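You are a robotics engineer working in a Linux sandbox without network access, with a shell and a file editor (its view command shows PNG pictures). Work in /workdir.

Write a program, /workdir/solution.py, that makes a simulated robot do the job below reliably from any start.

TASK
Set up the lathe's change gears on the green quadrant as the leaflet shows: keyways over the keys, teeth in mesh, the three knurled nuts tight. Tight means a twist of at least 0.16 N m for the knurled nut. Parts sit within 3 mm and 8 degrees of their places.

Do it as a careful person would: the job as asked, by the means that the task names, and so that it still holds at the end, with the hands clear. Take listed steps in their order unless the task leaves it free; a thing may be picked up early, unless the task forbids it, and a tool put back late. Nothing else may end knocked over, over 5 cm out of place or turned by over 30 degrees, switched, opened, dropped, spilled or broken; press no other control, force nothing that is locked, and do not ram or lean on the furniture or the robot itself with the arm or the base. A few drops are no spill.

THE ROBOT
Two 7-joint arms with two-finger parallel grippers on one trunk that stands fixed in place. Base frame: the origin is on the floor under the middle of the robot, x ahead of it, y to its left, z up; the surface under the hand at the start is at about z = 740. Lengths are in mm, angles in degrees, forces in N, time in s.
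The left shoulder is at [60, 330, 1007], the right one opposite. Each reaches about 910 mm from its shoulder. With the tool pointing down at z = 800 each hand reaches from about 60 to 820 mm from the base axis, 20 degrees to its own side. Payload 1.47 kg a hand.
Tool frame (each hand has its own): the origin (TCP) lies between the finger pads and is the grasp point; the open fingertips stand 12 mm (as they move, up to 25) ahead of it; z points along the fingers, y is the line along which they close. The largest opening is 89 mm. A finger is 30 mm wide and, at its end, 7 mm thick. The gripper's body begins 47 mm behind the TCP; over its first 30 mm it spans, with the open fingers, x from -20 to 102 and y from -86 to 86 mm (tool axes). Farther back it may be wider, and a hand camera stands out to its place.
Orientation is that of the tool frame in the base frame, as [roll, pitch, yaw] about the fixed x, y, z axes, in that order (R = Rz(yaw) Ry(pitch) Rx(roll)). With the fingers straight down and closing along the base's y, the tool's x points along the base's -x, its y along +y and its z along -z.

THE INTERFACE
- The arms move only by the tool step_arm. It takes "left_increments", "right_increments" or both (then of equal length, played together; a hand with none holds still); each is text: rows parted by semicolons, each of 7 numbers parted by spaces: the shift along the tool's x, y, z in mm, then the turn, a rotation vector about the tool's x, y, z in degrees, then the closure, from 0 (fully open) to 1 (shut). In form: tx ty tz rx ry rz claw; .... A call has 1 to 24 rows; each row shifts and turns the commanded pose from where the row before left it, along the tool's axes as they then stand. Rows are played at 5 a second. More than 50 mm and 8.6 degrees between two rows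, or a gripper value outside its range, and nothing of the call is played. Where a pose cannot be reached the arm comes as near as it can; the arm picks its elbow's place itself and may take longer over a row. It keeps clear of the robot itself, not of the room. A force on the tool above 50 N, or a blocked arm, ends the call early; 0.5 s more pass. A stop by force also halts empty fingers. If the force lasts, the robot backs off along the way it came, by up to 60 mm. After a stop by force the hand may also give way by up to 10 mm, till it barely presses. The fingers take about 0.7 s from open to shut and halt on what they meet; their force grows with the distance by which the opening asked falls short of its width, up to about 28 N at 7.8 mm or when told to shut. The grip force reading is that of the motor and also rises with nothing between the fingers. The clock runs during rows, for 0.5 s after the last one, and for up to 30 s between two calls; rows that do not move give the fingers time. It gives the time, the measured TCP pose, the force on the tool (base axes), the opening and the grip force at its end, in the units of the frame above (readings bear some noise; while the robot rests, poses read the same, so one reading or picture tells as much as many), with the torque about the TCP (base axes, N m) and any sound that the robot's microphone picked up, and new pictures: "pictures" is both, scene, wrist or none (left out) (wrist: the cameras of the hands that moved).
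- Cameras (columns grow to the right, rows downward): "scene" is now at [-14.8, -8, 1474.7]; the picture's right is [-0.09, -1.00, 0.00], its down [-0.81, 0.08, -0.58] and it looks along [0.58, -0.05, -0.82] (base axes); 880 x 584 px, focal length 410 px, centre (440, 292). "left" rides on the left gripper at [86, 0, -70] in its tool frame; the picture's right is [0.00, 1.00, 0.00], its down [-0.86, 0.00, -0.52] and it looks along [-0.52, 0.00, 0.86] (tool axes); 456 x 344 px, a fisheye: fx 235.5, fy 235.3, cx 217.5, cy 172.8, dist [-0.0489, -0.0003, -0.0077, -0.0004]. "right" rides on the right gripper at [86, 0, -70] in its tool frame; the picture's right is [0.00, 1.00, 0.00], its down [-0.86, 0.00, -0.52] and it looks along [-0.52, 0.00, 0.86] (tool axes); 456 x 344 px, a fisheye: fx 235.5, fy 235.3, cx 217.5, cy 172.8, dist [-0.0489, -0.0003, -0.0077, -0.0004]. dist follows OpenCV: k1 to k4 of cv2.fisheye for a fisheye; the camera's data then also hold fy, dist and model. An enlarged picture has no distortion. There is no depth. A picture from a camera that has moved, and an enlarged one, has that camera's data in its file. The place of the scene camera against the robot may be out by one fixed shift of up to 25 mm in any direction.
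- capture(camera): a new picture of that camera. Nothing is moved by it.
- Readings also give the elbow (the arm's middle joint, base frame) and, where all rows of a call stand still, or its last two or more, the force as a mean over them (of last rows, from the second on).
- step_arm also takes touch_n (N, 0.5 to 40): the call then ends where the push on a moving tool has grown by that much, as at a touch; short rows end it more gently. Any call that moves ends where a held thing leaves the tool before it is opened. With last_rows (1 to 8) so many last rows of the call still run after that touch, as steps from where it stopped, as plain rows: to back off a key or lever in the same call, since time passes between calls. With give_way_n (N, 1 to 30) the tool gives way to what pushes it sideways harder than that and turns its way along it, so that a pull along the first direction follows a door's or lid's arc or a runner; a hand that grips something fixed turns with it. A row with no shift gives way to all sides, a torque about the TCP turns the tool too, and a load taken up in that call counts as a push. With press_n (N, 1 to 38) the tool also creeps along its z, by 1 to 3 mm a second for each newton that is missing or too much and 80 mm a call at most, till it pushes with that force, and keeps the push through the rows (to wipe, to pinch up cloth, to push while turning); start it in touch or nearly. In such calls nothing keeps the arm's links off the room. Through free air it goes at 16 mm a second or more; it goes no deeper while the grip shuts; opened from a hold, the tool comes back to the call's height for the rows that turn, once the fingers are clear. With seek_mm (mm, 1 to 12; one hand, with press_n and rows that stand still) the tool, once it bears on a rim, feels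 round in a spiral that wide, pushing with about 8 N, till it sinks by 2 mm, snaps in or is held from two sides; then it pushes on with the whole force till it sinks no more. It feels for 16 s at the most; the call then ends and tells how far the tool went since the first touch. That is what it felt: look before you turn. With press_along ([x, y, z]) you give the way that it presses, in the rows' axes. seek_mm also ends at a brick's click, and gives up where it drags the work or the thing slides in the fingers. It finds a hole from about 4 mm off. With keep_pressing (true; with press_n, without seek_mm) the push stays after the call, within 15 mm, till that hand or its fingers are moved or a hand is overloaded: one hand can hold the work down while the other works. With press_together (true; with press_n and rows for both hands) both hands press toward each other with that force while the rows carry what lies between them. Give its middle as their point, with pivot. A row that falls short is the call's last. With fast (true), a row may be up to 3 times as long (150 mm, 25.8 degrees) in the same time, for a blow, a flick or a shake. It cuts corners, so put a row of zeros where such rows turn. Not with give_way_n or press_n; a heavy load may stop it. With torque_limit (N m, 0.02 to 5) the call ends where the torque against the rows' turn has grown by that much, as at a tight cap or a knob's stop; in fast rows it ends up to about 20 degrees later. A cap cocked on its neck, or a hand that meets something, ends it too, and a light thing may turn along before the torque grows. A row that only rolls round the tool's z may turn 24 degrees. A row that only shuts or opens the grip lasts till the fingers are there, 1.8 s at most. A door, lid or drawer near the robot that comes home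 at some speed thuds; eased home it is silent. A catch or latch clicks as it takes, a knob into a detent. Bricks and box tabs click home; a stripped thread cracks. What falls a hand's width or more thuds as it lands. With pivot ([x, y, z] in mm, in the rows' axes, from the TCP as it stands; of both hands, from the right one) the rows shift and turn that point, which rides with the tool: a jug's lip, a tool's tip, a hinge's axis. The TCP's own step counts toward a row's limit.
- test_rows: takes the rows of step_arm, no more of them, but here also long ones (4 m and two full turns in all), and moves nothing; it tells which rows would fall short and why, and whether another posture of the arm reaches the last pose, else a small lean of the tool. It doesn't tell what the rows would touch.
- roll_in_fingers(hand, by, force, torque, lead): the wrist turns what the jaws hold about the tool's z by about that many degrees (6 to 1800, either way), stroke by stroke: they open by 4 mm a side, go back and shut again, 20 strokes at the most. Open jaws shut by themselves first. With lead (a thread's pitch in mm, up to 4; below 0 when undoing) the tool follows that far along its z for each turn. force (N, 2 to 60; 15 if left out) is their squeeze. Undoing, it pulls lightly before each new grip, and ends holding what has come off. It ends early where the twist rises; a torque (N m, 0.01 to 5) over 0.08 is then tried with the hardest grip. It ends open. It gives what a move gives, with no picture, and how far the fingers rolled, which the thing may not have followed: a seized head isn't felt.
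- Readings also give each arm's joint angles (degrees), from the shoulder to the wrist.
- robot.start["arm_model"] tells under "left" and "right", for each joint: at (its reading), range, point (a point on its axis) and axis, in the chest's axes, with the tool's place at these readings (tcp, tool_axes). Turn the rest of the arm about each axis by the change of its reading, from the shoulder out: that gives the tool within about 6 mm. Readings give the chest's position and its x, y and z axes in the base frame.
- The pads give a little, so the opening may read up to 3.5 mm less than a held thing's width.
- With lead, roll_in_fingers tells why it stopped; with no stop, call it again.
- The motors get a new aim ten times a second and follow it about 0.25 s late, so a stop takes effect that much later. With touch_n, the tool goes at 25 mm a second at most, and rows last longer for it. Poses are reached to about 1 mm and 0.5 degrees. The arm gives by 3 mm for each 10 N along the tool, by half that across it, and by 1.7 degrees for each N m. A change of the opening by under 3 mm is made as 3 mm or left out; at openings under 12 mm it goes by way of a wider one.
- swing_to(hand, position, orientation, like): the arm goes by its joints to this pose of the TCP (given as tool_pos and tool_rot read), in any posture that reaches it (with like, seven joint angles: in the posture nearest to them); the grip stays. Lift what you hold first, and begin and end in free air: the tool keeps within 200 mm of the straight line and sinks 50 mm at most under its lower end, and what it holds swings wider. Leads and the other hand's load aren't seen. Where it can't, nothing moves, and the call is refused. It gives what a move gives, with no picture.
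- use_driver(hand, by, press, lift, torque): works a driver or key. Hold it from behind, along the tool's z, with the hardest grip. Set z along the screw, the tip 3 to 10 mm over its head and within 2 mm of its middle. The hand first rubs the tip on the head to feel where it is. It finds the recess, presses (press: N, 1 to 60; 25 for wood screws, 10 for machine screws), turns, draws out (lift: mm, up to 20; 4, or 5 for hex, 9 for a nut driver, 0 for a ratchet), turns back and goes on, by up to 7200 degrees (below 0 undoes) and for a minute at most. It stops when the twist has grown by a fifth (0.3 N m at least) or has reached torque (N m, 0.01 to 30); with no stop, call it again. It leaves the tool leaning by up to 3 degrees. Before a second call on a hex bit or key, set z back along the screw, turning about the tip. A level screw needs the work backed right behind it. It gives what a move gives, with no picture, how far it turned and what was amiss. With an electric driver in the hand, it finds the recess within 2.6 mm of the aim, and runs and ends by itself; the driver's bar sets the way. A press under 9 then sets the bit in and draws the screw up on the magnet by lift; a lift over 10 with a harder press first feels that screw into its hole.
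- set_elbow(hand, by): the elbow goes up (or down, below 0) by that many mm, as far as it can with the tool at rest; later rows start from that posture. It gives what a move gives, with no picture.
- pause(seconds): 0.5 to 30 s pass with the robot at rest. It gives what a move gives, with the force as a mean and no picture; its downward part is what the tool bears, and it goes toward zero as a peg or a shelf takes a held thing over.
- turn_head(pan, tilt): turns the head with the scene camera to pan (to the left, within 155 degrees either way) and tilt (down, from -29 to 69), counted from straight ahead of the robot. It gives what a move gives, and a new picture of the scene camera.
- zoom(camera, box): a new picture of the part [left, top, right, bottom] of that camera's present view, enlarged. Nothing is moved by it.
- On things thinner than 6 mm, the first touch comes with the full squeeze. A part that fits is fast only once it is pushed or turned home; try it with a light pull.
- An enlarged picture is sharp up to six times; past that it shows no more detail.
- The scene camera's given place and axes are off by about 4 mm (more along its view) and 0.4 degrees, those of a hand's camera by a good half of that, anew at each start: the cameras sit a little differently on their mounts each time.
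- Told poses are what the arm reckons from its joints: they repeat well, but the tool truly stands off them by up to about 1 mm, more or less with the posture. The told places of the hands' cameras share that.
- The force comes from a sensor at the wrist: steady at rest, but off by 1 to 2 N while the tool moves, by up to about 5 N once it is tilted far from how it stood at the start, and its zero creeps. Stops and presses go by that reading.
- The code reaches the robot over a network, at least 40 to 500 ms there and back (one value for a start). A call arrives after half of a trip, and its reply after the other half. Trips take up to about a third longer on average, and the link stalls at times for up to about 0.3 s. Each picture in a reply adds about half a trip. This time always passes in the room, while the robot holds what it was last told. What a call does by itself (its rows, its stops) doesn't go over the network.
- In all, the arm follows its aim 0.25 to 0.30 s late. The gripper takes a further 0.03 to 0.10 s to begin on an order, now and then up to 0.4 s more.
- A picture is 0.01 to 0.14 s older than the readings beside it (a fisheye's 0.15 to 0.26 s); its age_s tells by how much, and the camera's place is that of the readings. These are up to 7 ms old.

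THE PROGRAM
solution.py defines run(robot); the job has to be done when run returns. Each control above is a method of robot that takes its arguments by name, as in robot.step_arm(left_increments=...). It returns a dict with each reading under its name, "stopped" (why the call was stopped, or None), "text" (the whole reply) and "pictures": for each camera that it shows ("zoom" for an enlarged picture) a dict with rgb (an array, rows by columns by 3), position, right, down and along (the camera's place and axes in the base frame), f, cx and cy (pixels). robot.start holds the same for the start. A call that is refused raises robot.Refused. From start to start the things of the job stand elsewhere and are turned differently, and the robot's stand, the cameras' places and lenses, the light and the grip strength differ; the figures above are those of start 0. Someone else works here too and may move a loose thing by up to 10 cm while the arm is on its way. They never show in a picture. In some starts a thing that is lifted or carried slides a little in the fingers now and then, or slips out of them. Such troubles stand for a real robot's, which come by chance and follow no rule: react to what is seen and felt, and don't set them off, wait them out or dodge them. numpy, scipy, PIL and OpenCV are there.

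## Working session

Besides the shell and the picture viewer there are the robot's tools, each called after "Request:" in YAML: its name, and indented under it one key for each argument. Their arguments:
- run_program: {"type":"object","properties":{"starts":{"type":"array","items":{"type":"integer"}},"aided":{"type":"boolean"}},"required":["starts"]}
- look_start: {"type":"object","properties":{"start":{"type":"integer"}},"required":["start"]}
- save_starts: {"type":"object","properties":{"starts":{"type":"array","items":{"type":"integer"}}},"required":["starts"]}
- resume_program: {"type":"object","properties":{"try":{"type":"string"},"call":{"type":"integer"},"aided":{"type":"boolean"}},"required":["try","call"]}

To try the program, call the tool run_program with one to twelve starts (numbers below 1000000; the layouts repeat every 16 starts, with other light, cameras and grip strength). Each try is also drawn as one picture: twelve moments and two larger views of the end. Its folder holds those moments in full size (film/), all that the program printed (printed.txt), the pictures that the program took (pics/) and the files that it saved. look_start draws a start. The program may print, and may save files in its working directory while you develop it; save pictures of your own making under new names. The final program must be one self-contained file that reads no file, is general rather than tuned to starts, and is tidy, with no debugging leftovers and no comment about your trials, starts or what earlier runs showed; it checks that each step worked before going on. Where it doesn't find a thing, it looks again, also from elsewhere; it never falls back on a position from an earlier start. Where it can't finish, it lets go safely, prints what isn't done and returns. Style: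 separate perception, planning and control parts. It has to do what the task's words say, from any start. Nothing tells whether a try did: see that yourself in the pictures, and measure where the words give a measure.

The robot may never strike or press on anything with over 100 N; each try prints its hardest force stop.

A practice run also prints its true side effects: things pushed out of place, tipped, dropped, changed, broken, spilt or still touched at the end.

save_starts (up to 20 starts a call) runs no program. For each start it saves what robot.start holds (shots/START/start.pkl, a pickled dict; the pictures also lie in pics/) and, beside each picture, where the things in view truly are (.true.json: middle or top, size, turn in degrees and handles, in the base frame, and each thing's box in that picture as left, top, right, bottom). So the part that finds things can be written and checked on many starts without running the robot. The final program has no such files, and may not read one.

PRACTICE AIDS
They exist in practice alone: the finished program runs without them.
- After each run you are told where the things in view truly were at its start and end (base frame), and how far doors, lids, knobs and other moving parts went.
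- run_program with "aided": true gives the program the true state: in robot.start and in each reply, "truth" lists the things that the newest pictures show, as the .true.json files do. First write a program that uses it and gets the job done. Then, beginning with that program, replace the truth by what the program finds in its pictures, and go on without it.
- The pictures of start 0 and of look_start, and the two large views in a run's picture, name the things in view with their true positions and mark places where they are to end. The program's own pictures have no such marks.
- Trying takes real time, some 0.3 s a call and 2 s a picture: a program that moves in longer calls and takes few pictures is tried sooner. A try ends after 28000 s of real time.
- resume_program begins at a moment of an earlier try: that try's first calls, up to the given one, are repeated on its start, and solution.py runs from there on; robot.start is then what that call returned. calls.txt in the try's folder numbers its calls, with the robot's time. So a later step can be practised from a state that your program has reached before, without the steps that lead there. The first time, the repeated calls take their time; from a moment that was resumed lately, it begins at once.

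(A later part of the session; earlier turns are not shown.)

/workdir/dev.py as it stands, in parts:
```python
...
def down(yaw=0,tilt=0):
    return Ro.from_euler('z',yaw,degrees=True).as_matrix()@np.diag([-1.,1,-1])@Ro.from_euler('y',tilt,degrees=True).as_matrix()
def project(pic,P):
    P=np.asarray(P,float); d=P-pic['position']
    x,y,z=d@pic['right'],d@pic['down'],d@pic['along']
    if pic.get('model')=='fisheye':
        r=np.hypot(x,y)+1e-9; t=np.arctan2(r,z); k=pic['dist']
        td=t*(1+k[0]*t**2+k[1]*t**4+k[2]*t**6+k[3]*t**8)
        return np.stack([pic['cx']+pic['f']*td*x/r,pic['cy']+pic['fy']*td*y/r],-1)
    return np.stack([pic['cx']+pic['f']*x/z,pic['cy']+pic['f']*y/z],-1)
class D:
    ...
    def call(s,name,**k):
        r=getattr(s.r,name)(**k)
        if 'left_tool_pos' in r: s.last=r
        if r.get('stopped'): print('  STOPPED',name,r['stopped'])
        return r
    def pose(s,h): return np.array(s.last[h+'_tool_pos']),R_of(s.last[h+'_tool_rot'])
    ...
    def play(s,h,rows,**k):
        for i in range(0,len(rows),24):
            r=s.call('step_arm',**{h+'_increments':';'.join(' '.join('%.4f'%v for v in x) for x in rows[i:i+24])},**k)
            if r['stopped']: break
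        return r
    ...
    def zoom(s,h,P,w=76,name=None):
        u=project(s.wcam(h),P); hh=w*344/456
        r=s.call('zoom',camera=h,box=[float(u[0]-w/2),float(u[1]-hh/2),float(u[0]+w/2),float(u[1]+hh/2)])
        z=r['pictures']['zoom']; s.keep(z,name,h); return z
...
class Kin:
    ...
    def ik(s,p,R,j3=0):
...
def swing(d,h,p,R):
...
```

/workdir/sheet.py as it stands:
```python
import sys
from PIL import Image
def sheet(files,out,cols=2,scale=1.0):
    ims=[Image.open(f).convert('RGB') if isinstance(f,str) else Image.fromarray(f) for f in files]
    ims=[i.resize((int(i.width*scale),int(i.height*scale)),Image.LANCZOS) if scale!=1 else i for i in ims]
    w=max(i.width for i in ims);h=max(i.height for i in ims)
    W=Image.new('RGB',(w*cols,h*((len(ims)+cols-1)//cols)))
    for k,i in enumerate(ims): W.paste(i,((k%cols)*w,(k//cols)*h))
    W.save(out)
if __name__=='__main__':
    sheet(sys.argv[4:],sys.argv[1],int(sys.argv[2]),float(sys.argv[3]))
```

View /workdir/my/a.png

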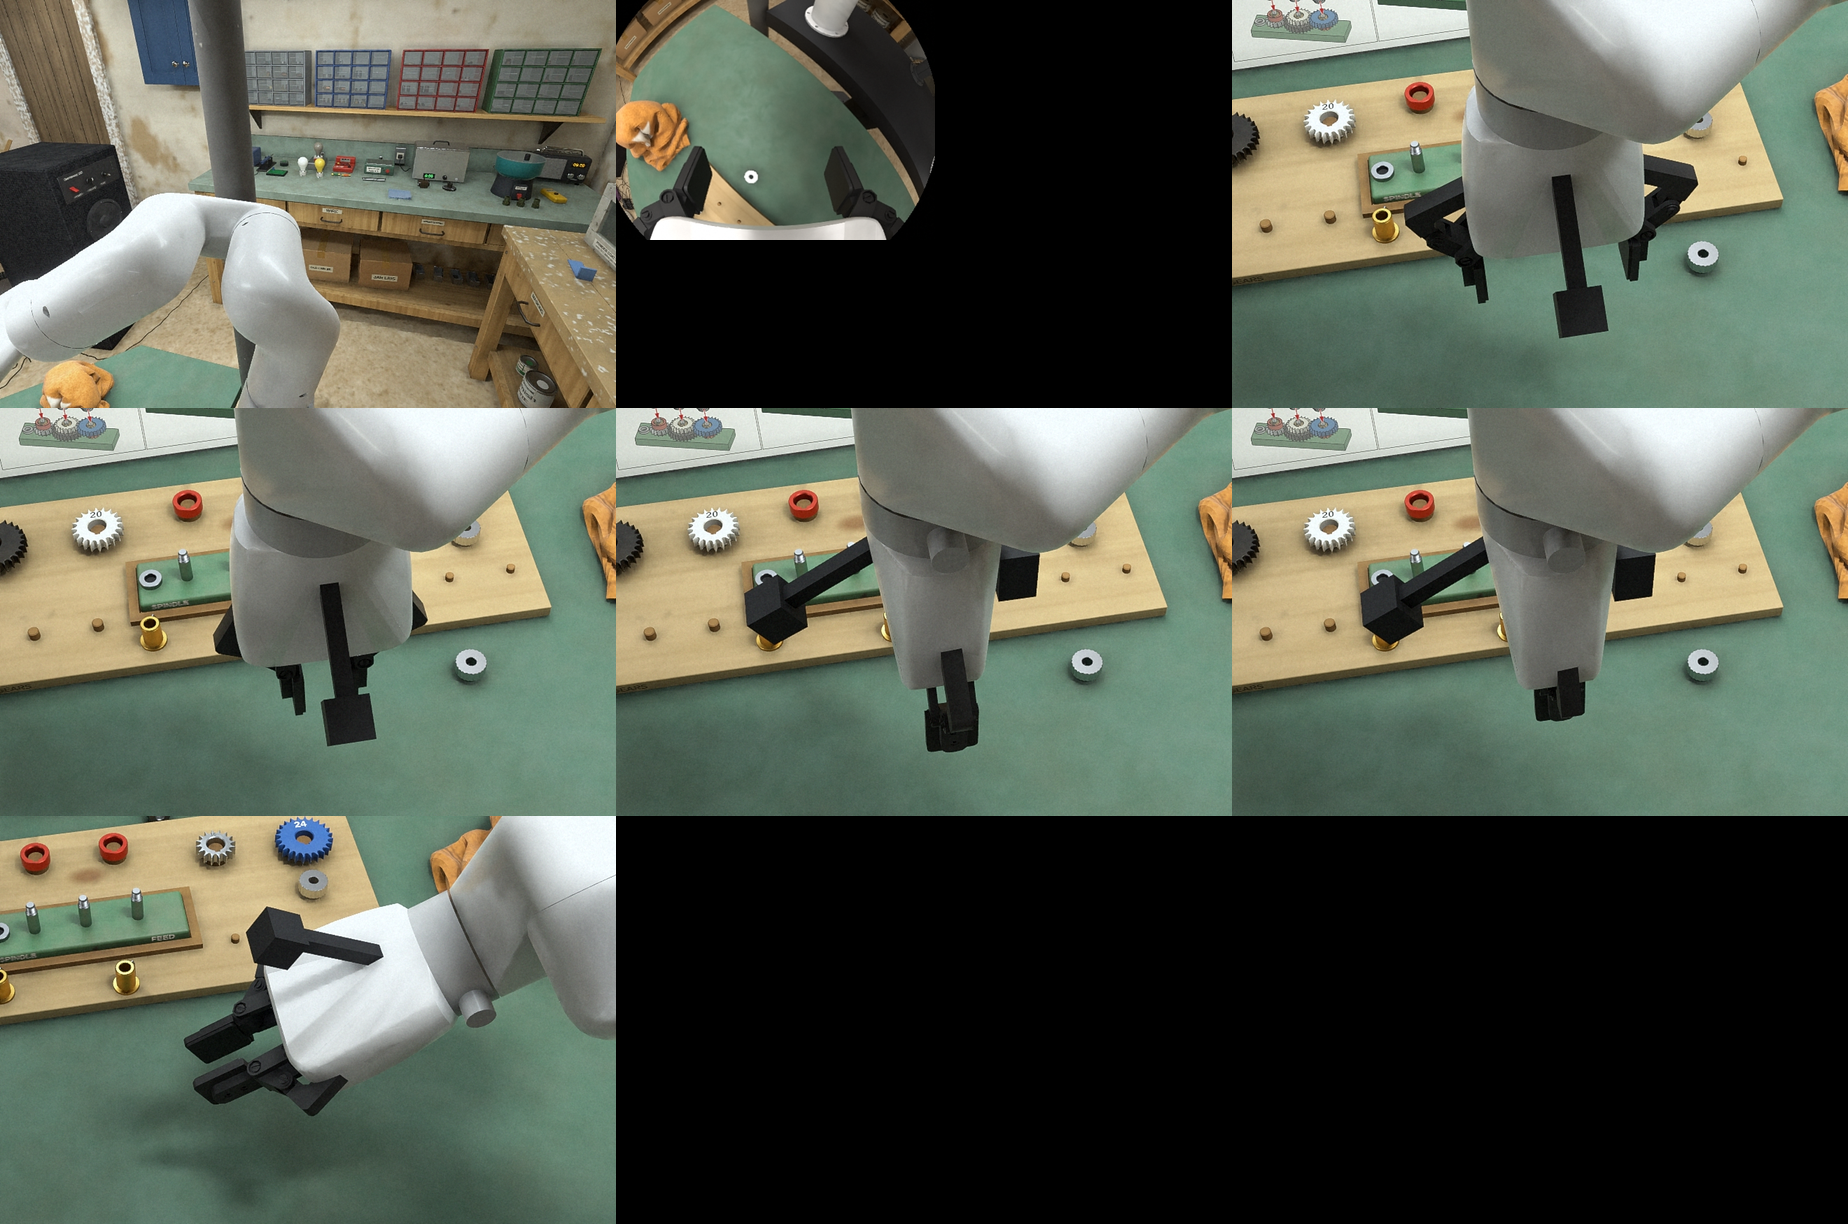

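View /workdir/my/b.png

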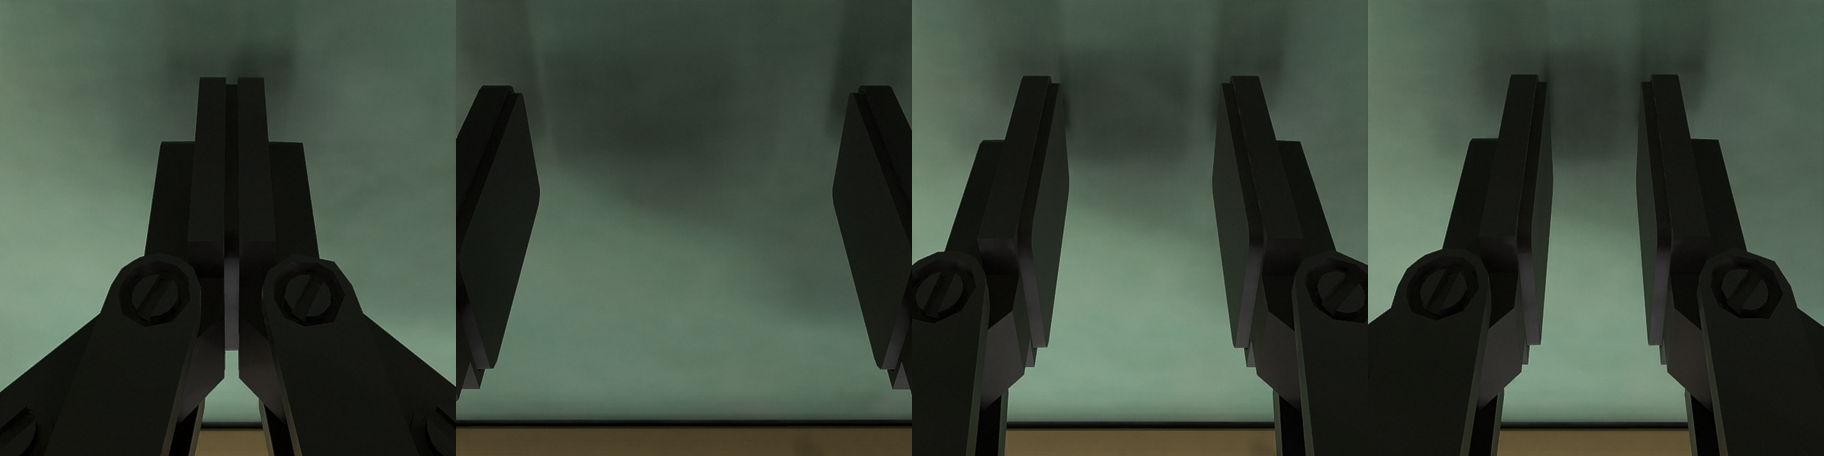

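```bash
cd /workdir; ls; cat > t1.py <<'EOF'
import pickle,numpy as np,cv2
from dev import *
def ray(p,u,v):
    if p.get('model')=='fisheye':
        K=np.array([[p['f'],0,p['cx']],[0,p['fy'],p['cy']],[0,0,1]])
        x,y=cv2.fisheye.undistortPoints(np.array([[[u,v]]],float),K,p['dist'])[0,0]
    else: x,y=(u-p['cx'])/p['f'],(v-p['cy'])/p['f']
    d=p['along']+p['right']*x+p['down']*y; return d/np.linalg.norm(d)
def az(p,u,v):
    d=ray(p,u,v); return round(float(np.degrees(np.arctan2(d[1],d[0]))),1)
p=pickle.load(open('runs/004_start3/room_r.pkl','rb'))['pic']
print(p['position'],[az(p,a/0.7,b/0.7) for a,b in [(193,0),(243,0),(213,190),(254,190)]])
p=pickle.load(open('runs/004_start3/post_w.pkl','rb'))['pic']
print(p['position'],[az(p,(a-616)/0.7,b/0.7) for a,b in [(747,5),(769,5),(748,20),(769,22)]])
EOF
python3 t1.py
cat > solution.py <<'EOF'
import sys; sys.path.insert(0,'/workdir')
from dev import *
def run(robot):
    d=D(robot); h='right'
    swing(d,'left',[400,260,1020],down(40))
    P=np.array([590.,-20,850])
    swing(d,h,P,down(0))
    def show(tag):
        p,R=d.pose(h); print('%-22s'%tag,'t %.1f'%d.last['time'],(p-P).round(1),Ro.from_matrix(R@down(0).T).as_rotvec(degrees=True).round(1))
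    def inc(v,n=1,**k):
        global P
        v=np.array(v,float); d.play(h,[list(down(0).T@v/n)+[0,0,0,0]]*n,**k); return v
    show('swing')
    for i in range(2): P+=inc([0,0,0]); show('zero')
    d.call('pause',seconds=1); show('pause')
    for v,n in [([0,0,20],1),([0,0,0],1),([0,0,0],3),([0,0,-20],1),([0,0,-0.2],1),([0,0,-0.2],1),([0,0.5,0],1),([0,0.5,0],1),([0,-0.5,0],1),([0,-0.5,0],1),([.5,0,0],1),([-.5,0,0],1),([2,0,0],1),([-2,0,0],1),([0,2,0],1),([0,-2,0],1),([0,0,-5],1),([0,0,5],1),([0,0,-20],10),([0,0,20],10),([0,0,-20],20),([0,0,20],4),([0,40,0],1),([0,-40,0],1),([0,40,0],1),([0,-40,0],1),([40,0,0],4),([-40,0,0],4)]:
        P+=inc(v,n); show(str(v)+'/%d'%n)
    for i in range(3):
        P+=inc([0,0,-15],10,touch_n=5); show('touch down')
        P+=inc([0,0,15],1); show('up')
    for i in range(3):
        d.play(h,[[0,0,15,0,0,0,0]]*2+[[0]*7]*3); P+=[0,0,-30]; show('down+3 zero')
        d.play(h,[[0,0,-15,0,0,0,0]]*2+[[0]*7]*3); P+=[0,0,30]; show('up+3 zero')
    for i in range(8):
        P+=inc([0,0,-3],1); show('down3')
EOF
```

```text
__pycache__
dev.py
my
pics
pk.py
runs
sheet.py
shots
solution.py
start0
t1.py
[ -72.  -112.  1528.6] [-57.8, -65.1, -56.9, -64.5]
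[ 404.5 -214.3 1058. ] [-126.2, -135.4, -125.6, -135.5]
```

Request:
run_program:
  starts: [3]

```text
start 3: the program ran to its end; ended at 77 s after 53 calls; force stops 0; side effects: none; picture: runs/005_start3/film.png
truly, at the start (base frame, mm): keyed bush middle [538.0, 57.0, 766.0], turned 72.0 degrees; keyed bush middle [497.0, 210.0, 752.0], turned 49.0 degrees; keyed bush middle [529.0, -45.0, 766.0], turned 41.0 degrees; small steel gear middle [660.0, -145.0, 766.0], turned -90.0 degrees; large iron gear middle [655.0, 185.0, 766.0], turned -90.0 degrees; white nylon gear middle [660.0, 95.0, 766.0], turned -90.0 degrees; blue nylon gear middle [655.0, -225.0, 766.0], turned -90.0 degrees; spacer collar middle [677.0, 15.0, 766.0], turned -90.0 degrees; spacer collar middle [677.0, -55.0, 766.0], turned -90.0 degrees; knurled nut middle [730.0, -104.0, 752.0], turned 92.0 degrees; knurled nut middle [603.0, -221.0, 761.0], turned 95.0 degrees; knurled nut middle [471.0, -194.0, 747.0], turned -22.0 degrees; gear quadrant middle [590.0, -20.0, 777.0], turned -90.0 degrees; change gears kit board middle [615.0, -20.0, 752.0], turned -90.0 degrees; orange t-shirt middle [584.0, -422.0, 777.0], its own corners (two of the hem, then the upper outer ends) [[513.0, -421.0, 741.0], [583.0, -408.0, 742.0], [636.0, -511.0, 741.0], [535.0, -347.0, 742.0]], the middle of its top edge [673.0, -433.0, 745.0], 18% lying open
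truly, at the end (base frame, mm): keyed bush middle [538.0, 57.0, 766.0], turned 72.0 degrees; keyed bush middle [497.0, 210.0, 752.0], turned 49.0 degrees; keyed bush middle [529.0, -45.0, 766.0], turned 41.0 degrees; small steel gear middle [660.0, -145.0, 766.0], turned -90.0 degrees; large iron gear middle [655.0, 185.0, 766.0], turned -90.0 degrees; white nylon gear middle [660.0, 95.0, 766.0], turned -90.0 degrees; blue nylon gear middle [655.0, -225.0, 766.0], turned -90.0 degrees; spacer collar middle [677.0, 15.0, 766.0], turned -90.0 degrees; spacer collar middle [677.0, -55.0, 766.0], turned -90.0 degrees; knurled nut middle [730.0, -104.0, 752.0], turned 92.0 degrees; knurled nut middle [603.0, -221.0, 761.0], turned 95.0 degrees; knurled nut middle [471.0, -194.0, 747.0], turned -22.0 degrees; gear quadrant middle [590.0, -20.0, 777.0], turned -90.0 degrees; change gears kit board middle [615.0, -20.0, 752.0], turned -90.0 degrees; gear train leaflet middle [864.0, -17.0, 873.0], turned -88.0 degrees; orange t-shirt middle [584.0, -422.0, 777.0], its own corners (two of the hem, then the upper outer ends) [[513.0, -421.0, 741.0], [583.0, -408.0, 742.0], [636.0, -511.0, 741.0], [535.0, -347.0, 742.0]], the middle of its top edge [673.0, -433.0, 745.0], 18% lying open
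-0.1  0.1 -0.2]
[0, -0.5, 0]/1         t 17.9 [ 0.3 -0.5 -0.4] [-0.1  0.1 -0.2]
[0.5, 0, 0]/1          t 18.9 [-0.2 -0.3 -0.3] [-0.1  0.1 -0.2]
[-0.5, 0, 0]/1         t 19.9 [ 0.3 -0.3 -0.3] [-0.1  0.1 -0.2]
[2, 0, 0]/1            t 20.9 [ 0.2 -0.1 -0.5] [-0.1  0.1 -0.2]
[-2, 0, 0]/1           t 21.9 [-0.1 -0.2 -0.4] [-0.1  0.1 -0.2]
[0, 2, 0]/1            t 22.8 [-0.2  0.2 -0.4] [-0.1  0.1 -0.1]
[0, -2, 0]/1           t 23.8 [ 0.3 -0.6 -0.5] [-0.1  0.1 -0.2]
[0, 0, -5]/1           t 24.8 [ 0.1 -0.2  0.1] [-0.1  0.1 -0.2]
[0, 0, 5]/1            t 25.8 [ 0.3 -0.1 -0.5] [-0.1  0.1 -0.2]
[0, 0, -20]/10         t 28.6 [-0.2 -0.3 -0.6] [-0.1  0.1 -0.2]
[0, 0, 20]/10          t 31.3 [0.2 0.1 0.2] [-0.1  0.1 -0.2]
[0, 0, -20]/20         t 36.1 [ 0.  -0.2  0. ] [-0.1  0.1 -0.2]
[0, 0, 20]/4           t 37.7 [-0.1  0.1  0.7] [-0.1  0.  -0.2]
[0, 40, 0]/1           t 38.7 [ 0.8 -1.1  0.2] [-0.3  0.1 -0.3]
[0, -40, 0]/1          t 39.9 [ 0.  -1.2 -0.3] [ 0.   0.1 -0.1]
[0, 40, 0]/1           t 41.6 [ 0.9 -1.3 -0.1] [ 0.1  0.1 -0. ]
[0, -40, 0]/1          t 42.8 [ 0.7 -2.6 -0.3] [-0.   0.  -0.1]
[40, 0, 0]/4           t 45.1 [-0.3  0.2 -0.4] [-0.   0.1  0. ]
[-40, 0, 0]/4          t 46.7 [-0.3 -0.3  0.1] [-0.   0.1  0. ]
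touch down             t 49.5 [ 0.1 -0.3  0. ] [-0.   0.1  0. ]
up                     t 50.5 [-0.4  0.5 -0.5] [-0.   0.1  0. ]
touch down             t 53.2 [ 0.1  0.3 -0.3] [-0.   0.1  0. ]
up                     t 54.2 [-0.2  0.  -0.6] [-0.   0.2  0. ]
touch down             t 57.0 [ 0.2 -0.1  0.1] [-0.   0.1  0. ]
up                     t 58.0 [-0.6  0.  -0.3] [-0.   0.1  0. ]
down+3 zero            t 59.8 [-0.3  0.5  0.3] [ 0.1  0.1 -0. ]
up+3 zero              t 61.5 [-0.1  0.5  0. ] [ 0.1  0.1 -0. ]
down+3 zero            t 63.3 [0.7 0.1 0.2] [ 0.1  0.1 -0. ]
up+3 zero              t 65.1 [0.4 0.3 0.5] [ 0.1  0.1 -0. ]
down+3 zero            t 66.9 [ 0.  -0.1  0.3] [ 0.1  0.1 -0. ]
up+3 zero              t 68.7 [0.  0.  0.4] [ 0.1  0.1 -0. ]
down3                  t 69.6 [-0.1  0.   0. ] [-0.   0.1  0. ]
down3                  t 70.6 [-0.1  0.1 -0.2] [-0.   0.1  0. ]
down3                  t 71.6 [ 0.   0.  -0.1] [-0.   0.1  0. ]
down3                  t 72.6 [ 0.1  0.  -0.2] [-0.   0.1  0. ]
down3                  t 73.6 [ 0.2 -0.1 -0.2] [-0.   0.1  0. ]
down3                  t 74.5 [ 0.2  0.3 -0.1] [-0.   0.1  0. ]
down3                  t 75.5 [ 0.5  0.4 -0.2] [-0.   0.1  0. ]
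down3                  t 76.5 [ 0.6  0.4 -0.2] [ 0.1  0.1 -0. ]
```

```bash
cd /workdir; R=$(ls -d runs/*|tail -1); cat $R/printed.txt | cut -c1-220
```

```text
  swing [ 400  260 1020] want [  12.  -26.    0.  133.   -0.   73. -128.] 0.0 got [12.9, -25.7, -1.0, 132.9, -0.6, 72.7, -127.9] dt 1.6 real 1.0
  swing [590. -20. 850.] want [  30.   34.    0.   89.    0.   57. -150.] 0.0 got [30.7, 34.6, -0.4, 88.5, 0.2, 57.1, -149.6] dt 2.3 real 1.5
swing                  t 3.9 [-0.3  0.4 -0.8] [-0.2  0.1 -0.1]
zero                   t 4.9 [-0.1  0.1 -0.1] [-0.1  0.1 -0.2]
zero                   t 5.8 [-0.1  0.1 -0.1] [-0.1  0.1 -0.2]
pause                  t 7.6 [-0.1  0.1 -0.1] [-0.1  0.1 -0.2]
[0, 0, 20]/1           t 8.7 [ 0.1 -0.3  0.1] [-0.1  0.1 -0.2]
[0, 0, 0]/1            t 9.7 [ 0.  -0.1 -0.1] [-0.1  0.1 -0.2]
[0, 0, 0]/3            t 11.1 [ 0.  -0.1 -0.1] [-0.1  0.1 -0.2]
[0, 0, -20]/1          t 12.1 [0.7 0.3 1.5] [-0.1  0.  -0.2]
[0, 0, -0.2]/1         t 13.0 [ 0.  -0.3  0.2] [-0.1  0.1 -0.2]
[0, 0, -0.2]/1         t 14.0 [ 0.1 -0.3  0.5] [-0.1  0.1 -0.2]
[0, 0.5, 0]/1          t 15.0 [-0.1  0.6 -0.5] [-0.1  0.1 -0.2]
[0, 0.5, 0]/1          t 16.0 [ 0.   0.  -0.4] [-0.1  0.1 -0.2]
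[0, -0.5, 0]/1         t 16.9 [ 0.   0.5 -0.4] [-0.1  0.1 -0.2]
[0, -0.5, 0]/1         t 17.9 [ 0.3 -0.5 -0.4] [-0.1  0.1 -0.2]
[0.5, 0, 0]/1          t 18.9 [-0.2 -0.3 -0.3] [-0.1  0.1 -0.2]
[-0.5, 0, 0]/1         t 19.9 [ 0.3 -0.3 -0.3] [-0.1  0.1 -0.2]
[2, 0, 0]/1            t 20.9 [ 0.2 -0.1 -0.5] [-0.1  0.1 -0.2]
[-2, 0, 0]/1           t 21.9 [-0.1 -0.2 -0.4] [-0.1  0.1 -0.2]
[0, 2, 0]/1            t 22.8 [-0.2  0.2 -0.4] [-0.1  0.1 -0.1]
[0, -2, 0]/1           t 23.8 [ 0.3 -0.6 -0.5] [-0.1  0.1 -0.2]
[0, 0, -5]/1           t 24.8 [ 0.1 -0.2  0.1] [-0.1  0.1 -0.2]
[0, 0, 5]/1            t 25.8 [ 0.3 -0.1 -0.5] [-0.1  0.1 -0.2]
[0, 0, -20]/10         t 28.6 [-0.2 -0.3 -0.6] [-0.1  0.1 -0.2]
[0, 0, 20]/10          t 31.3 [0.2 0.1 0.2] [-0.1  0.1 -0.2]
[0, 0, -20]/20         t 36.1 [ 0.  -0.2  0. ] [-0.1  0.1 -0.2]
[0, 0, 20]/4           t 37.7 [-0.1  0.1  0.7] [-0.1  0.  -0.2]
[0, 40, 0]/1           t 38.7 [ 0.8 -1.1  0.2] [-0.3  0.1 -0.3]
[0, -40, 0]/1          t 39.9 [ 0.  -1.2 -0.3] [ 0.   0.1 -0.1]
[0, 40, 0]/1           t 41.6 [ 0.9 -1.3 -0.1] [ 0.1  0.1 -0. ]
[0, -40, 0]/1          t 42.8 [ 0.7 -2.6 -0.3] [-0.   0.  -0.1]
[40, 0, 0]/4           t 45.1 [-0.3  0.2 -0.4] [-0.   0.1  0. ]
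[-40, 0, 0]/4          t 46.7 [-0.3 -0.3  0.1] [-0.   0.1  0. ]
touch down             t 49.5 [ 0.1 -0.3  0. ] [-0.   0.1  0. ]
up                     t 50.5 [-0.4  0.5 -0.5] [-0.   0.1  0. ]
touch down             t 53.2 [ 0.1  0.3 -0.3] [-0.   0.1  0. ]
up                     t 54.2 [-0.2  0.  -0.6] [-0.   0.2  0. ]
touch down             t 57.0 [ 0.2 -0.1  0.1] [-0.   0.1  0. ]
up                     t 58.0 [-0.6  0.  -0.3] [-0.   0.1  0. ]
down+3 zero            t 59.8 [-0.3  0.5  0.3] [ 0.1  0.1 -0. ]
up+3 zero              t 61.5 [-0.1  0.5  0. ] [ 0.1  0.1 -0. ]
down+3 zero            t 63.3 [0.7 0.1 0.2] [ 0.1  0.1 -0. ]
up+3 zero              t 65.1 [0.4 0.3 0.5] [ 0.1  0.1 -0. ]
down+3 zero            t 66.9 [ 0.  -0.1  0.3] [ 0.1  0.1 -0. ]
up+3 zero              t 68.7 [0.  0.  0.4] [ 0.1  0.1 -0. ]
down3                  t 69.6 [-0.1  0.   0. ] [-0.   0.1  0. ]
down3                  t 70.6 [-0.1  0.1 -0.2] [-0.   0.1  0. ]
down3                  t 71.6 [ 0.   0.  -0.1] [-0.   0.1  0. ]
down3                  t 72.6 [ 0.1  0.  -0.2] [-0.   0.1  0. ]
down3                  t 73.6 [ 0.2 -0.1 -0.2] [-0.   0.1  0. ]
down3                  t 74.5 [ 0.2  0.3 -0.1] [-0.   0.1  0. ]
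down3                  t 75.5 [ 0.5  0.4 -0.2] [-0.   0.1  0. ]
down3                  t 76.5 [ 0.6  0.4 -0.2] [ 0.1  0.1 -0. ]
```

```bash
cd /workdir; cat > t1.py <<'EOF'
import pickle,numpy as np,cv2
from dev import *
from sheet import sheet
out=[]
for n,P,h in [('g16_top',[610,-145,771],20),('g24_top',[605,-225,771],30),('col_top',[627,-55,771],15),('bush_top',[432,-101,764],15),('nut_top',[474,-218,769],15),('q1',[540,-20,800],15)]:
    p=pickle.load(open(f'runs/003_start0/{n}.pkl','rb'))['pic']
    g=np.linspace(-h,h,601); X,Y=np.meshgrid(g,-g)
    u=project(p,np.stack([P[0]+Y,P[1]-X,np.full_like(X,P[2])],-1)).astype(np.float32)-.5
    im=cv2.remap(p['rgb'],u[...,0],u[...,1],cv2.INTER_CUBIC)
    for k in range(-h,h+1,5):
        c=int((k+h)*300/h); im[c,::6]=(255,255,0); im[::6,c]=(255,255,0)
    out.append(im)
sheet(out,'my/a.png',3)
EOF
python3 t1.py
```

```text
(no output)
```

View /workdir/my/a.png

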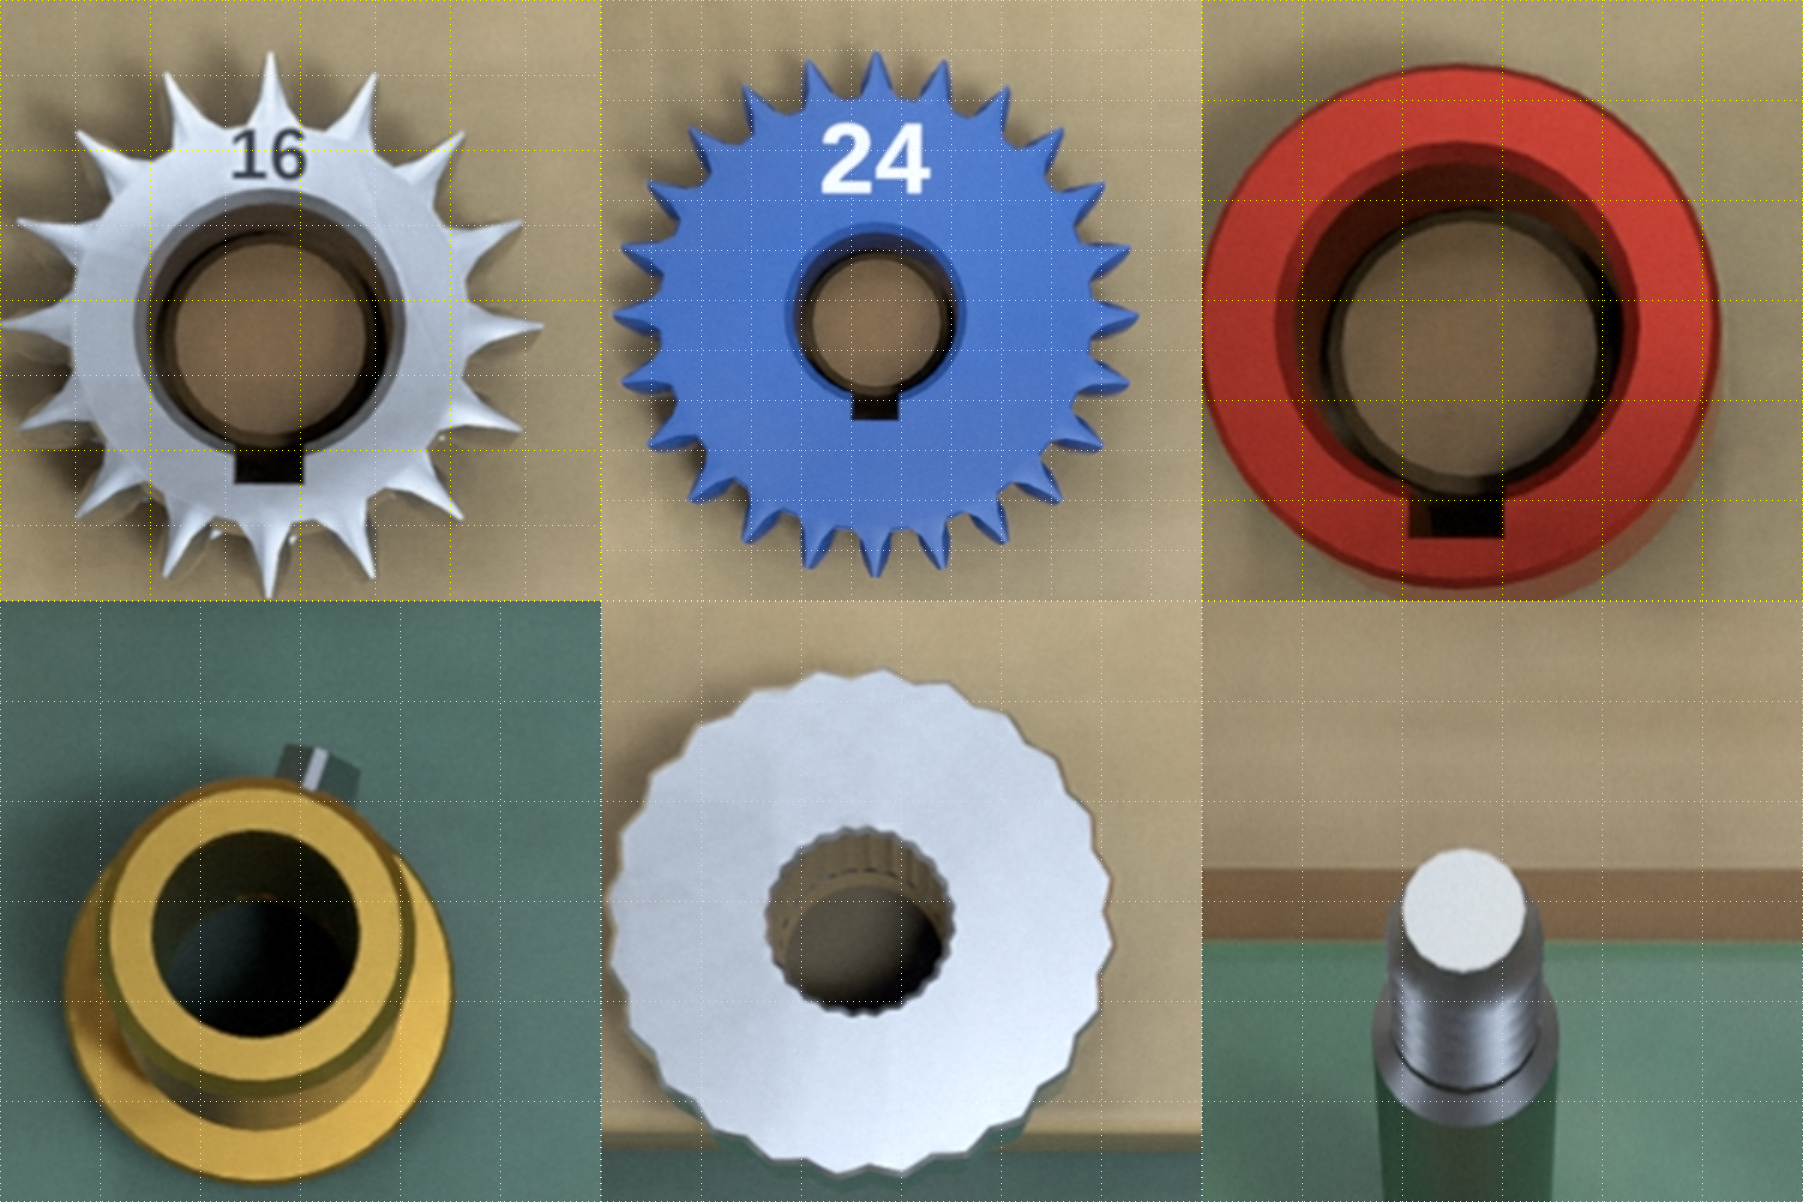

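```bash
cd /workdir; df -h . | tail -1; cat > solution.py <<'EOF'
import sys; sys.path.insert(0,'/workdir')
from dev import *
import json
def run(robot):
    d=D(robot); idx=[]; truth=list(robot.start['truth']); K={h:Kin(robot.start,h) for h in('left','right')}
    def sw(h,p,R):
        r=swing(d,h,p,R)
        if r: d.play(h,[[0]*7])
        return r
    def note(tag,h,z,**k):
        idx.append(dict(tag=tag,hand=h,pic={a:b for a,b in z.items() if a!='rgb'},pose=d.pose(h),n=len(idx),rgb=z['rgb'],**k))
    def park(h): sw(h,[400,370 if h=='left' else -370,1060],down(90 if h=='left' else -90))
    park('left'); park('right')
    r=d.call('turn_head',pan=-3,tilt=52); sc=r['pictures']['scene']; note('scene','right',sc); truth=r['truth']
    q=np.array([t for t in truth if t['name']=='gear quadrant'][0]['centre'])
    for dx in (-95,125):
        for dy in (-260,-20,220):
            pts=[[q[0]+dx+a,q[1]+dy+b,750] for a in(-130,130) for b in(-140,140)]
            u=project(sc,pts); b=[*u.min(0),*u.max(0)]
            r=d.call('zoom',camera='scene',box=[float(v) for v in b]); note('tile','right',r['pictures']['zoom'])
    def ok(h,p,R):
        qq,e=K[h].ik(p,R); return e<1 and abs(qq[6])<170 and qq[3]>33
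    for h in ('left','right'):
        for yaw,off,z in ((0,[20,0],845),(90,[20,0],845),(-90,[20,0],845),(0,[20,0],950)) if h=='right' else ((0,[0,0],845),(90,[20,30],845),(-90,[20,-30],845),(0,[0,0],950)):
            R=down(yaw); p=np.array([q[0],q[1],z])-R@[off[0],off[1],0]
            if not ok(h,p,R): print('skip',h,yaw); continue
            if sw(h,p,R): note('studs',h,d.zoom(h,[q[0],q[1],790],w=210 if z<900 else 130))
        for t in truth:
            if t['name'] not in('keyed bush','knurled nut') and not (t['name'].endswith('gear') and robot.start['time']==0 and q[1]==-20): continue
            c=np.array(t['centre'])
            if (c[1]>q[1]/2)!=(h=='left'): continue
            for side in (-35,35):
                done=False
                for back,tilt in ((-10,0),(30,0),(40,-12),(60,-20)):
                    for yaw in (0,40,90) if h=='left' else (0,-40,-90):
                        R=down(yaw,tilt); p=np.array([c[0]-back,c[1],845])+R@[0,side,0]
                        if not done and ok(h,p,R) and sw(h,p,R):
                            done=True; note('part',h,d.zoom(h,c,w=90 if t['size'][0]<30 else 120),thing=t)
        park(h)
    import cv2
    for e in idx: e['rgb']=cv2.imencode('.png',e['rgb'])[1]
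    pickle.dump(dict(idx=idx,truth=truth,start={k:v for k,v in robot.start.items() if k!='pictures'}),open('data.pkl','wb'))
EOF
```

```text
/dev/vda        252G  1.5G   80G   2% /
```

Request:
run_program:
  starts: [18,19,23,24,25,28,29,30,31,16,26,21]
  aided: true

```text
start 18: the program crashed; ended at 9 s after 5 calls; force stops 0; side effects: none; picture: runs/006_start18/film.png
truly, at the start (base frame, mm): keyed bush middle [742.0, 119.0, 750.0], turned 76.0 degrees; keyed bush middle [519.0, -11.0, 766.0], turned 151.0 degrees; keyed bush middle [470.0, -208.0, 752.0], turned -20.0 degrees; small steel gear middle [660.0, -145.0, 766.0], turned -90.0 degrees; large iron gear middle [655.0, 185.0, 766.0], turned -90.0 degrees; white nylon gear middle [660.0, 95.0, 766.0], turned -90.0 degrees; blue nylon gear middle [655.0, -225.0, 766.0], turned -90.0 degrees; spacer collar middle [677.0, 15.0, 766.0], turned -90.0 degrees; spacer collar middle [677.0, -55.0, 766.0], turned -90.0 degrees; knurled nut middle [485.0, 52.0, 747.0], turned 132.0 degrees; knurled nut middle [461.0, -50.0, 747.0], turned -83.0 degrees; knurled nut middle [489.0, -255.0, 747.0], turned 92.0 degrees; orange t-shirt middle [584.0, -422.0, 777.0], its own corners (two of the hem, then the upper outer ends) [[512.0, -421.0, 741.0], [583.0, -408.0, 742.0], [636.0, -511.0, 741.0], [535.0, -348.0, 742.0]], the middle of its top edge [673.0, -433.0, 745.0], 18% lying open; gear quadrant middle [590.0, -20.0, 777.0], turned -90.0 degrees; change gears kit board middle [615.0, -20.0, 752.0], turned -90.0 degrees
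truly, at the end (base frame, mm): keyed bush middle [742.0, 119.0, 750.0], turned 76.0 degrees; keyed bush middle [519.0, -11.0, 766.0], turned 151.0 degrees; keyed bush middle [470.0, -208.0, 752.0], turned -20.0 degrees; small steel gear middle [660.0, -145.0, 766.0], turned -90.0 degrees; large iron gear middle [655.0, 185.0, 766.0], turned -90.0 degrees; white nylon gear middle [660.0, 95.0, 766.0], turned -90.0 degrees; blue nylon gear middle [655.0, -225.0, 766.0], turned -90.0 degrees; spacer collar middle [677.0, 15.0, 766.0], turned -90.0 degrees; spacer collar middle [677.0, -55.0, 766.0], turned -90.0 degrees; knurled nut middle [485.0, 52.0, 747.0], turned 132.0 degrees; knurled nut middle [461.0, -50.0, 747.0], turned -83.0 degrees; knurled nut middle [489.0, -255.0, 747.0], turned 92.0 degrees; orange t-shirt middle [584.0, -422.0, 777.0], its own corners (two of the hem, then the upper outer ends) [[512.0, -421.0, 741.0], [583.0, -408.0, 742.0], [636.0, -511.0, 741.0], [535.0, -348.0, 742.0]], the middle of its top edge [673.0, -433.0, 745.0], 18% lying open
  swing [ 400  370 1060] want [ -7. -27.   0. 127.   0.  80. -97.] 0.2 got [-7.4, -26.6, 0.5, 127.0, 0.3, 79.6, -97.1] dt 2.3 real 1.6
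  swing [ 400 -370 1060] want [ -7. -27.   0. 127.   0.  80. -97.] 0.2 got [-7.0, -26.8, 0.2, 127.2, 0.1, 79.4, -96.7] dt 2.3 real 1.5
Traceback (most recent call last):
  File "solution.py", line 15, in run
    q=np.array([t for t in truth if t['name']=='gear quadrant'][0]['centre'])
               ~~~~~~~~~~~~~~~~~~~~~~~~~~~~~~~~~~~~~~~~~~~~~~~~^^^
IndexError: list index out of range

start 19: the program crashed; ended at 8 s after 5 calls; force stops 0; side effects: none; picture: runs/006_start19/film.png
truly, at the start (base frame, mm): keyed bush middle [538.0, 57.0, 766.0], turned 72.0 degrees; keyed bush middle [497.0, 210.0, 752.0], turned 49.0 degrees; keyed bush middle [529.0, -45.0, 766.0], turned 41.0 degrees; small steel gear middle [660.0, -145.0, 766.0], turned -90.0 degrees; large iron gear middle [655.0, 185.0, 766.0], turned -90.0 degrees; white nylon gear middle [660.0, 95.0, 766.0], turned -90.0 degrees; blue nylon gear middle [655.0, -225.0, 766.0], turned -90.0 degrees; spacer collar middle [677.0, 15.0, 766.0], turned -90.0 degrees; spacer collar middle [677.0, -55.0, 766.0], turned -90.0 degrees; knurled nut middle [730.0, -104.0, 752.0], turned 92.0 degrees; knurled nut middle [603.0, -221.0, 761.0], turned 95.0 degrees; knurled nut middle [471.0, -194.0, 747.0], turned -22.0 degrees; gear quadrant middle [590.0, -20.0, 777.0], turned -90.0 degrees; change gears kit board middle [615.0, -20.0, 752.0], turned -90.0 degrees; orange t-shirt middle [584.0, -422.0, 777.0], its own corners (two of the hem, then the upper outer ends) [[513.0, -421.0, 741.0], [583.0, -408.0, 742.0], [636.0, -511.0, 741.0], [535.0, -347.0, 742.0]], the middle of its top edge [673.0, -433.0, 745.0], 18% lying open
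truly, at the end (base frame, mm): keyed bush middle [538.0, 57.0, 766.0], turned 72.0 degrees; keyed bush middle [497.0, 210.0, 752.0], turned 49.0 degrees; keyed bush middle [529.0, -45.0, 766.0], turned 41.0 degrees; small steel gear middle [660.0, -145.0, 766.0], turned -90.0 degrees; large iron gear middle [655.0, 185.0, 766.0], turned -90.0 degrees; white nylon gear middle [660.0, 95.0, 766.0], turned -90.0 degrees; blue nylon gear middle [655.0, -225.0, 766.0], turned -90.0 degrees; spacer collar middle [677.0, 15.0, 766.0], turned -90.0 degrees; spacer collar middle [677.0, -55.0, 766.0], turned -90.0 degrees; knurled nut middle [730.0, -104.0, 752.0], turned 92.0 degrees; knurled nut middle [603.0, -221.0, 761.0], turned 95.0 degrees; knurled nut middle [471.0, -194.0, 747.0], turned -22.0 degrees; orange t-shirt middle [584.0, -422.0, 777.0], its own corners (two of the hem, then the upper outer ends) [[513.0, -421.0, 741.0], [583.0, -408.0, 742.0], [636.0, -511.0, 741.0], [535.0, -347.0, 742.0]], the middle of its top edge [673.0, -433.0, 745.0], 18% lying open
  swing [ 400  370 1060] want [ -7. -27.   0. 127.  -0.  80. -97.] 0.2 got [-7.2, -26.8, 0.2, 127.3, 0.3, 79.4, -96.9] dt 2.1 real 1.5
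  swing [ 400 -370 1060] want [ -7. -27.   0. 127.   0.  80. -97.] 0.2 got [-7.2, -26.5, 0.3, 127.0, 0.2, 79.6, -97.1] dt 2.2 real 1.6
Traceback (most recent call last):
  File "solution.py", line 15, in run
    q=np.array([t for t in truth if t['name']=='gear quadrant'][0]['centre'])
               ~~~~~~~~~~~~~~~~~~~~~~~~~~~~~~~~~~~~~~~~~~~~~~~~^^^
IndexError: list index out of range

start 23: the program crashed; ended at 7 s after 5 calls; force stops 0; side effects: none; picture: runs/006_start23/film.png
truly, at the start (base frame, mm): keyed bush middle [414.0, 181.0, 752.0], turned 104.0 degrees; keyed bush middle [415.0, -82.0, 752.0], turned 18.0 degrees; keyed bush middle [697.0, 139.0, 749.0], turned 118.0 degrees; small steel gear middle [610.0, -145.0, 766.0], turned -90.0 degrees; large iron gear middle [605.0, 185.0, 766.0], turned -90.0 degrees; white nylon gear middle [610.0, 95.0, 766.0], turned -90.0 degrees; blue nylon gear middle [605.0, -225.0, 766.0], turned -90.0 degrees; spacer collar middle [627.0, 15.0, 766.0], turned -90.0 degrees; spacer collar middle [627.0, -55.0, 766.0], turned -90.0 degrees; knurled nut middle [452.0, -30.0, 750.0], turned 59.0 degrees; knurled nut middle [436.0, 32.0, 747.0], turned -125.0 degrees; knurled nut middle [436.0, -279.0, 747.0], turned -80.0 degrees; orange t-shirt middle [534.0, -422.0, 777.0], its own corners (two of the hem, then the upper outer ends) [[463.0, -421.0, 741.0], [533.0, -408.0, 742.0], [586.0, -511.0, 741.0], [485.0, -347.0, 742.0]], the middle of its top edge [623.0, -433.0, 745.0], 18% lying open; gear quadrant middle [540.0, -20.0, 777.0], turned -90.0 degrees; change gears kit board middle [565.0, -20.0, 752.0], turned -90.0 degrees
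truly, at the end (base frame, mm): keyed bush middle [414.0, 181.0, 752.0], turned 104.0 degrees; keyed bush middle [415.0, -82.0, 752.0], turned 18.0 degrees; keyed bush middle [697.0, 139.0, 749.0], turned 118.0 degrees; small steel gear middle [610.0, -145.0, 766.0], turned -90.0 degrees; large iron gear middle [605.0, 185.0, 766.0], turned -90.0 degrees; white nylon gear middle [610.0, 95.0, 766.0], turned -90.0 degrees; blue nylon gear middle [605.0, -225.0, 766.0], turned -90.0 degrees; spacer collar middle [627.0, 15.0, 766.0], turned -90.0 degrees; spacer collar middle [627.0, -55.0, 766.0], turned -90.0 degrees; knurled nut middle [452.0, -30.0, 750.0], turned 59.0 degrees; knurled nut middle [436.0, 32.0, 747.0], turned -125.0 degrees; knurled nut middle [436.0, -279.0, 747.0], turned -80.0 degrees; orange t-shirt middle [534.0, -422.0, 777.0], its own corners (two of the hem, then the upper outer ends) [[463.0, -421.0, 741.0], [533.0, -408.0, 742.0], [586.0, -511.0, 741.0], [485.0, -347.0, 742.0]], the middle of its top edge [623.0, -433.0, 745.0], 18% lying open
  swing [ 400  370 1060] want [ -7. -27.   0. 127.   0.  80. -97.] 0.2 got [-7.3, -26.5, 0.4, 126.9, 0.2, 79.8, -96.6] dt 1.9 real 1.4
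  swing [ 400 -370 1060] want [ -7. -27.   0. 127.   0.  80. -97.] 0.2 got [-6.5, -26.8, -0.2, 127.1, 0.0, 79.6, -96.7] dt 2.1 real 1.5
Traceback (most recent call last):
  File "solution.py", line 15, in run
    q=np.array([t for t in truth if t['name']=='gear quadrant'][0]['centre'])
               ~~~~~~~~~~~~~~~~~~~~~~~~~~~~~~~~~~~~~~~~~~~~~~~~^^^
IndexError: list index out of range

start 24: the program ran to its end; ended at 87 s after 69 calls; force stops 0; side effects: none; picture: runs/006_start24/film.png
truly, at the start (base frame, mm): keyed bush middle [484.0, -171.0, 749.0], turned 97.0 degrees; keyed bush middle [469.0, -229.0, 752.0], turned 104.0 degrees; keyed bush middle [710.0, 61.0, 766.0], turned -178.0 degrees; small steel gear middle [660.0, -245.0, 766.0], turned -90.0 degrees; large iron gear middle [655.0, 85.0, 766.0], turned -90.0 degrees; white nylon gear middle [660.0, -5.0, 766.0], turned -90.0 degrees; blue nylon gear middle [655.0, -325.0, 766.0], turned -90.0 degrees; spacer collar middle [677.0, -85.0, 766.0], turned -90.0 degrees; spacer collar middle [677.0, -155.0, 766.0], turned -90.0 degrees; knurled nut middle [540.0, -306.0, 761.0], turned 132.0 degrees; knurled nut middle [706.0, -211.0, 761.0], turned 8.0 degrees; knurled nut middle [485.0, -375.0, 747.0], turned -136.0 degrees; orange t-shirt middle [584.0, -522.0, 777.0], its own corners (two of the hem, then the upper outer ends) [[513.0, -521.0, 741.0], [583.0, -508.0, 742.0], [636.0, -611.0, 741.0], [535.0, -447.0, 742.0]], the middle of its top edge [673.0, -533.0, 745.0], 18% lying open; gear quadrant middle [590.0, -120.0, 777.0], turned -90.0 degrees; change gears kit board middle [615.0, -120.0, 752.0], turned -90.0 degrees
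truly, at the end (base frame, mm): keyed bush middle [484.0, -171.0, 749.0], turned 97.0 degrees; keyed bush middle [469.0, -229.0, 752.0], turned 104.0 degrees; keyed bush middle [710.0, 61.0, 766.0], turned -178.0 degrees; small steel gear middle [660.0, -245.0, 766.0], turned -90.0 degrees; large iron gear middle [655.0, 85.0, 766.0], turned -90.0 degrees; white nylon gear middle [660.0, -5.0, 766.0], turned -90.0 degrees; blue nylon gear middle [655.0, -325.0, 766.0], turned -90.0 degrees; spacer collar middle [677.0, -85.0, 766.0], turned -90.0 degrees; spacer collar middle [677.0, -155.0, 766.0], turned -90.0 degrees; knurled nut middle [540.0, -306.0, 761.0], turned 132.0 degrees; knurled nut middle [706.0, -211.0, 761.0], turned 8.0 degrees; knurled nut middle [485.0, -375.0, 747.0], turned -136.0 degrees; orange t-shirt middle [584.0, -522.0, 777.0], its own corners (two of the hem, then the upper outer ends) [[513.0, -521.0, 741.0], [583.0, -508.0, 742.0], [636.0, -611.0, 741.0], [535.0, -447.0, 742.0]], the middle of its top edge [673.0, -533.0, 745.0], 18% lying open; gear quadrant middle [590.0, -120.0, 777.0], turned -90.0 degrees
9. -154.] 0.0 got [24.7, 53.4, 2.6, 57.1, -2.2, 69.4, -152.8] dt 2.9 real 2.0
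  swing [720.  96. 845.] want [  20.   57.    0.   51.   -0.   72. -160.] 0.2 got [18.4, 57.1, 2.7, 50.7, -2.3, 72.2, -159.2] dt 1.9 real 1.2
  swing [ 400  370 1060] want [ -7. -27.   0. 127.  -0.  80. -97.] 0.2 got [-6.5, -26.9, -0.3, 127.3, 0.0, 79.5, -96.6] dt 2.7 real 1.9
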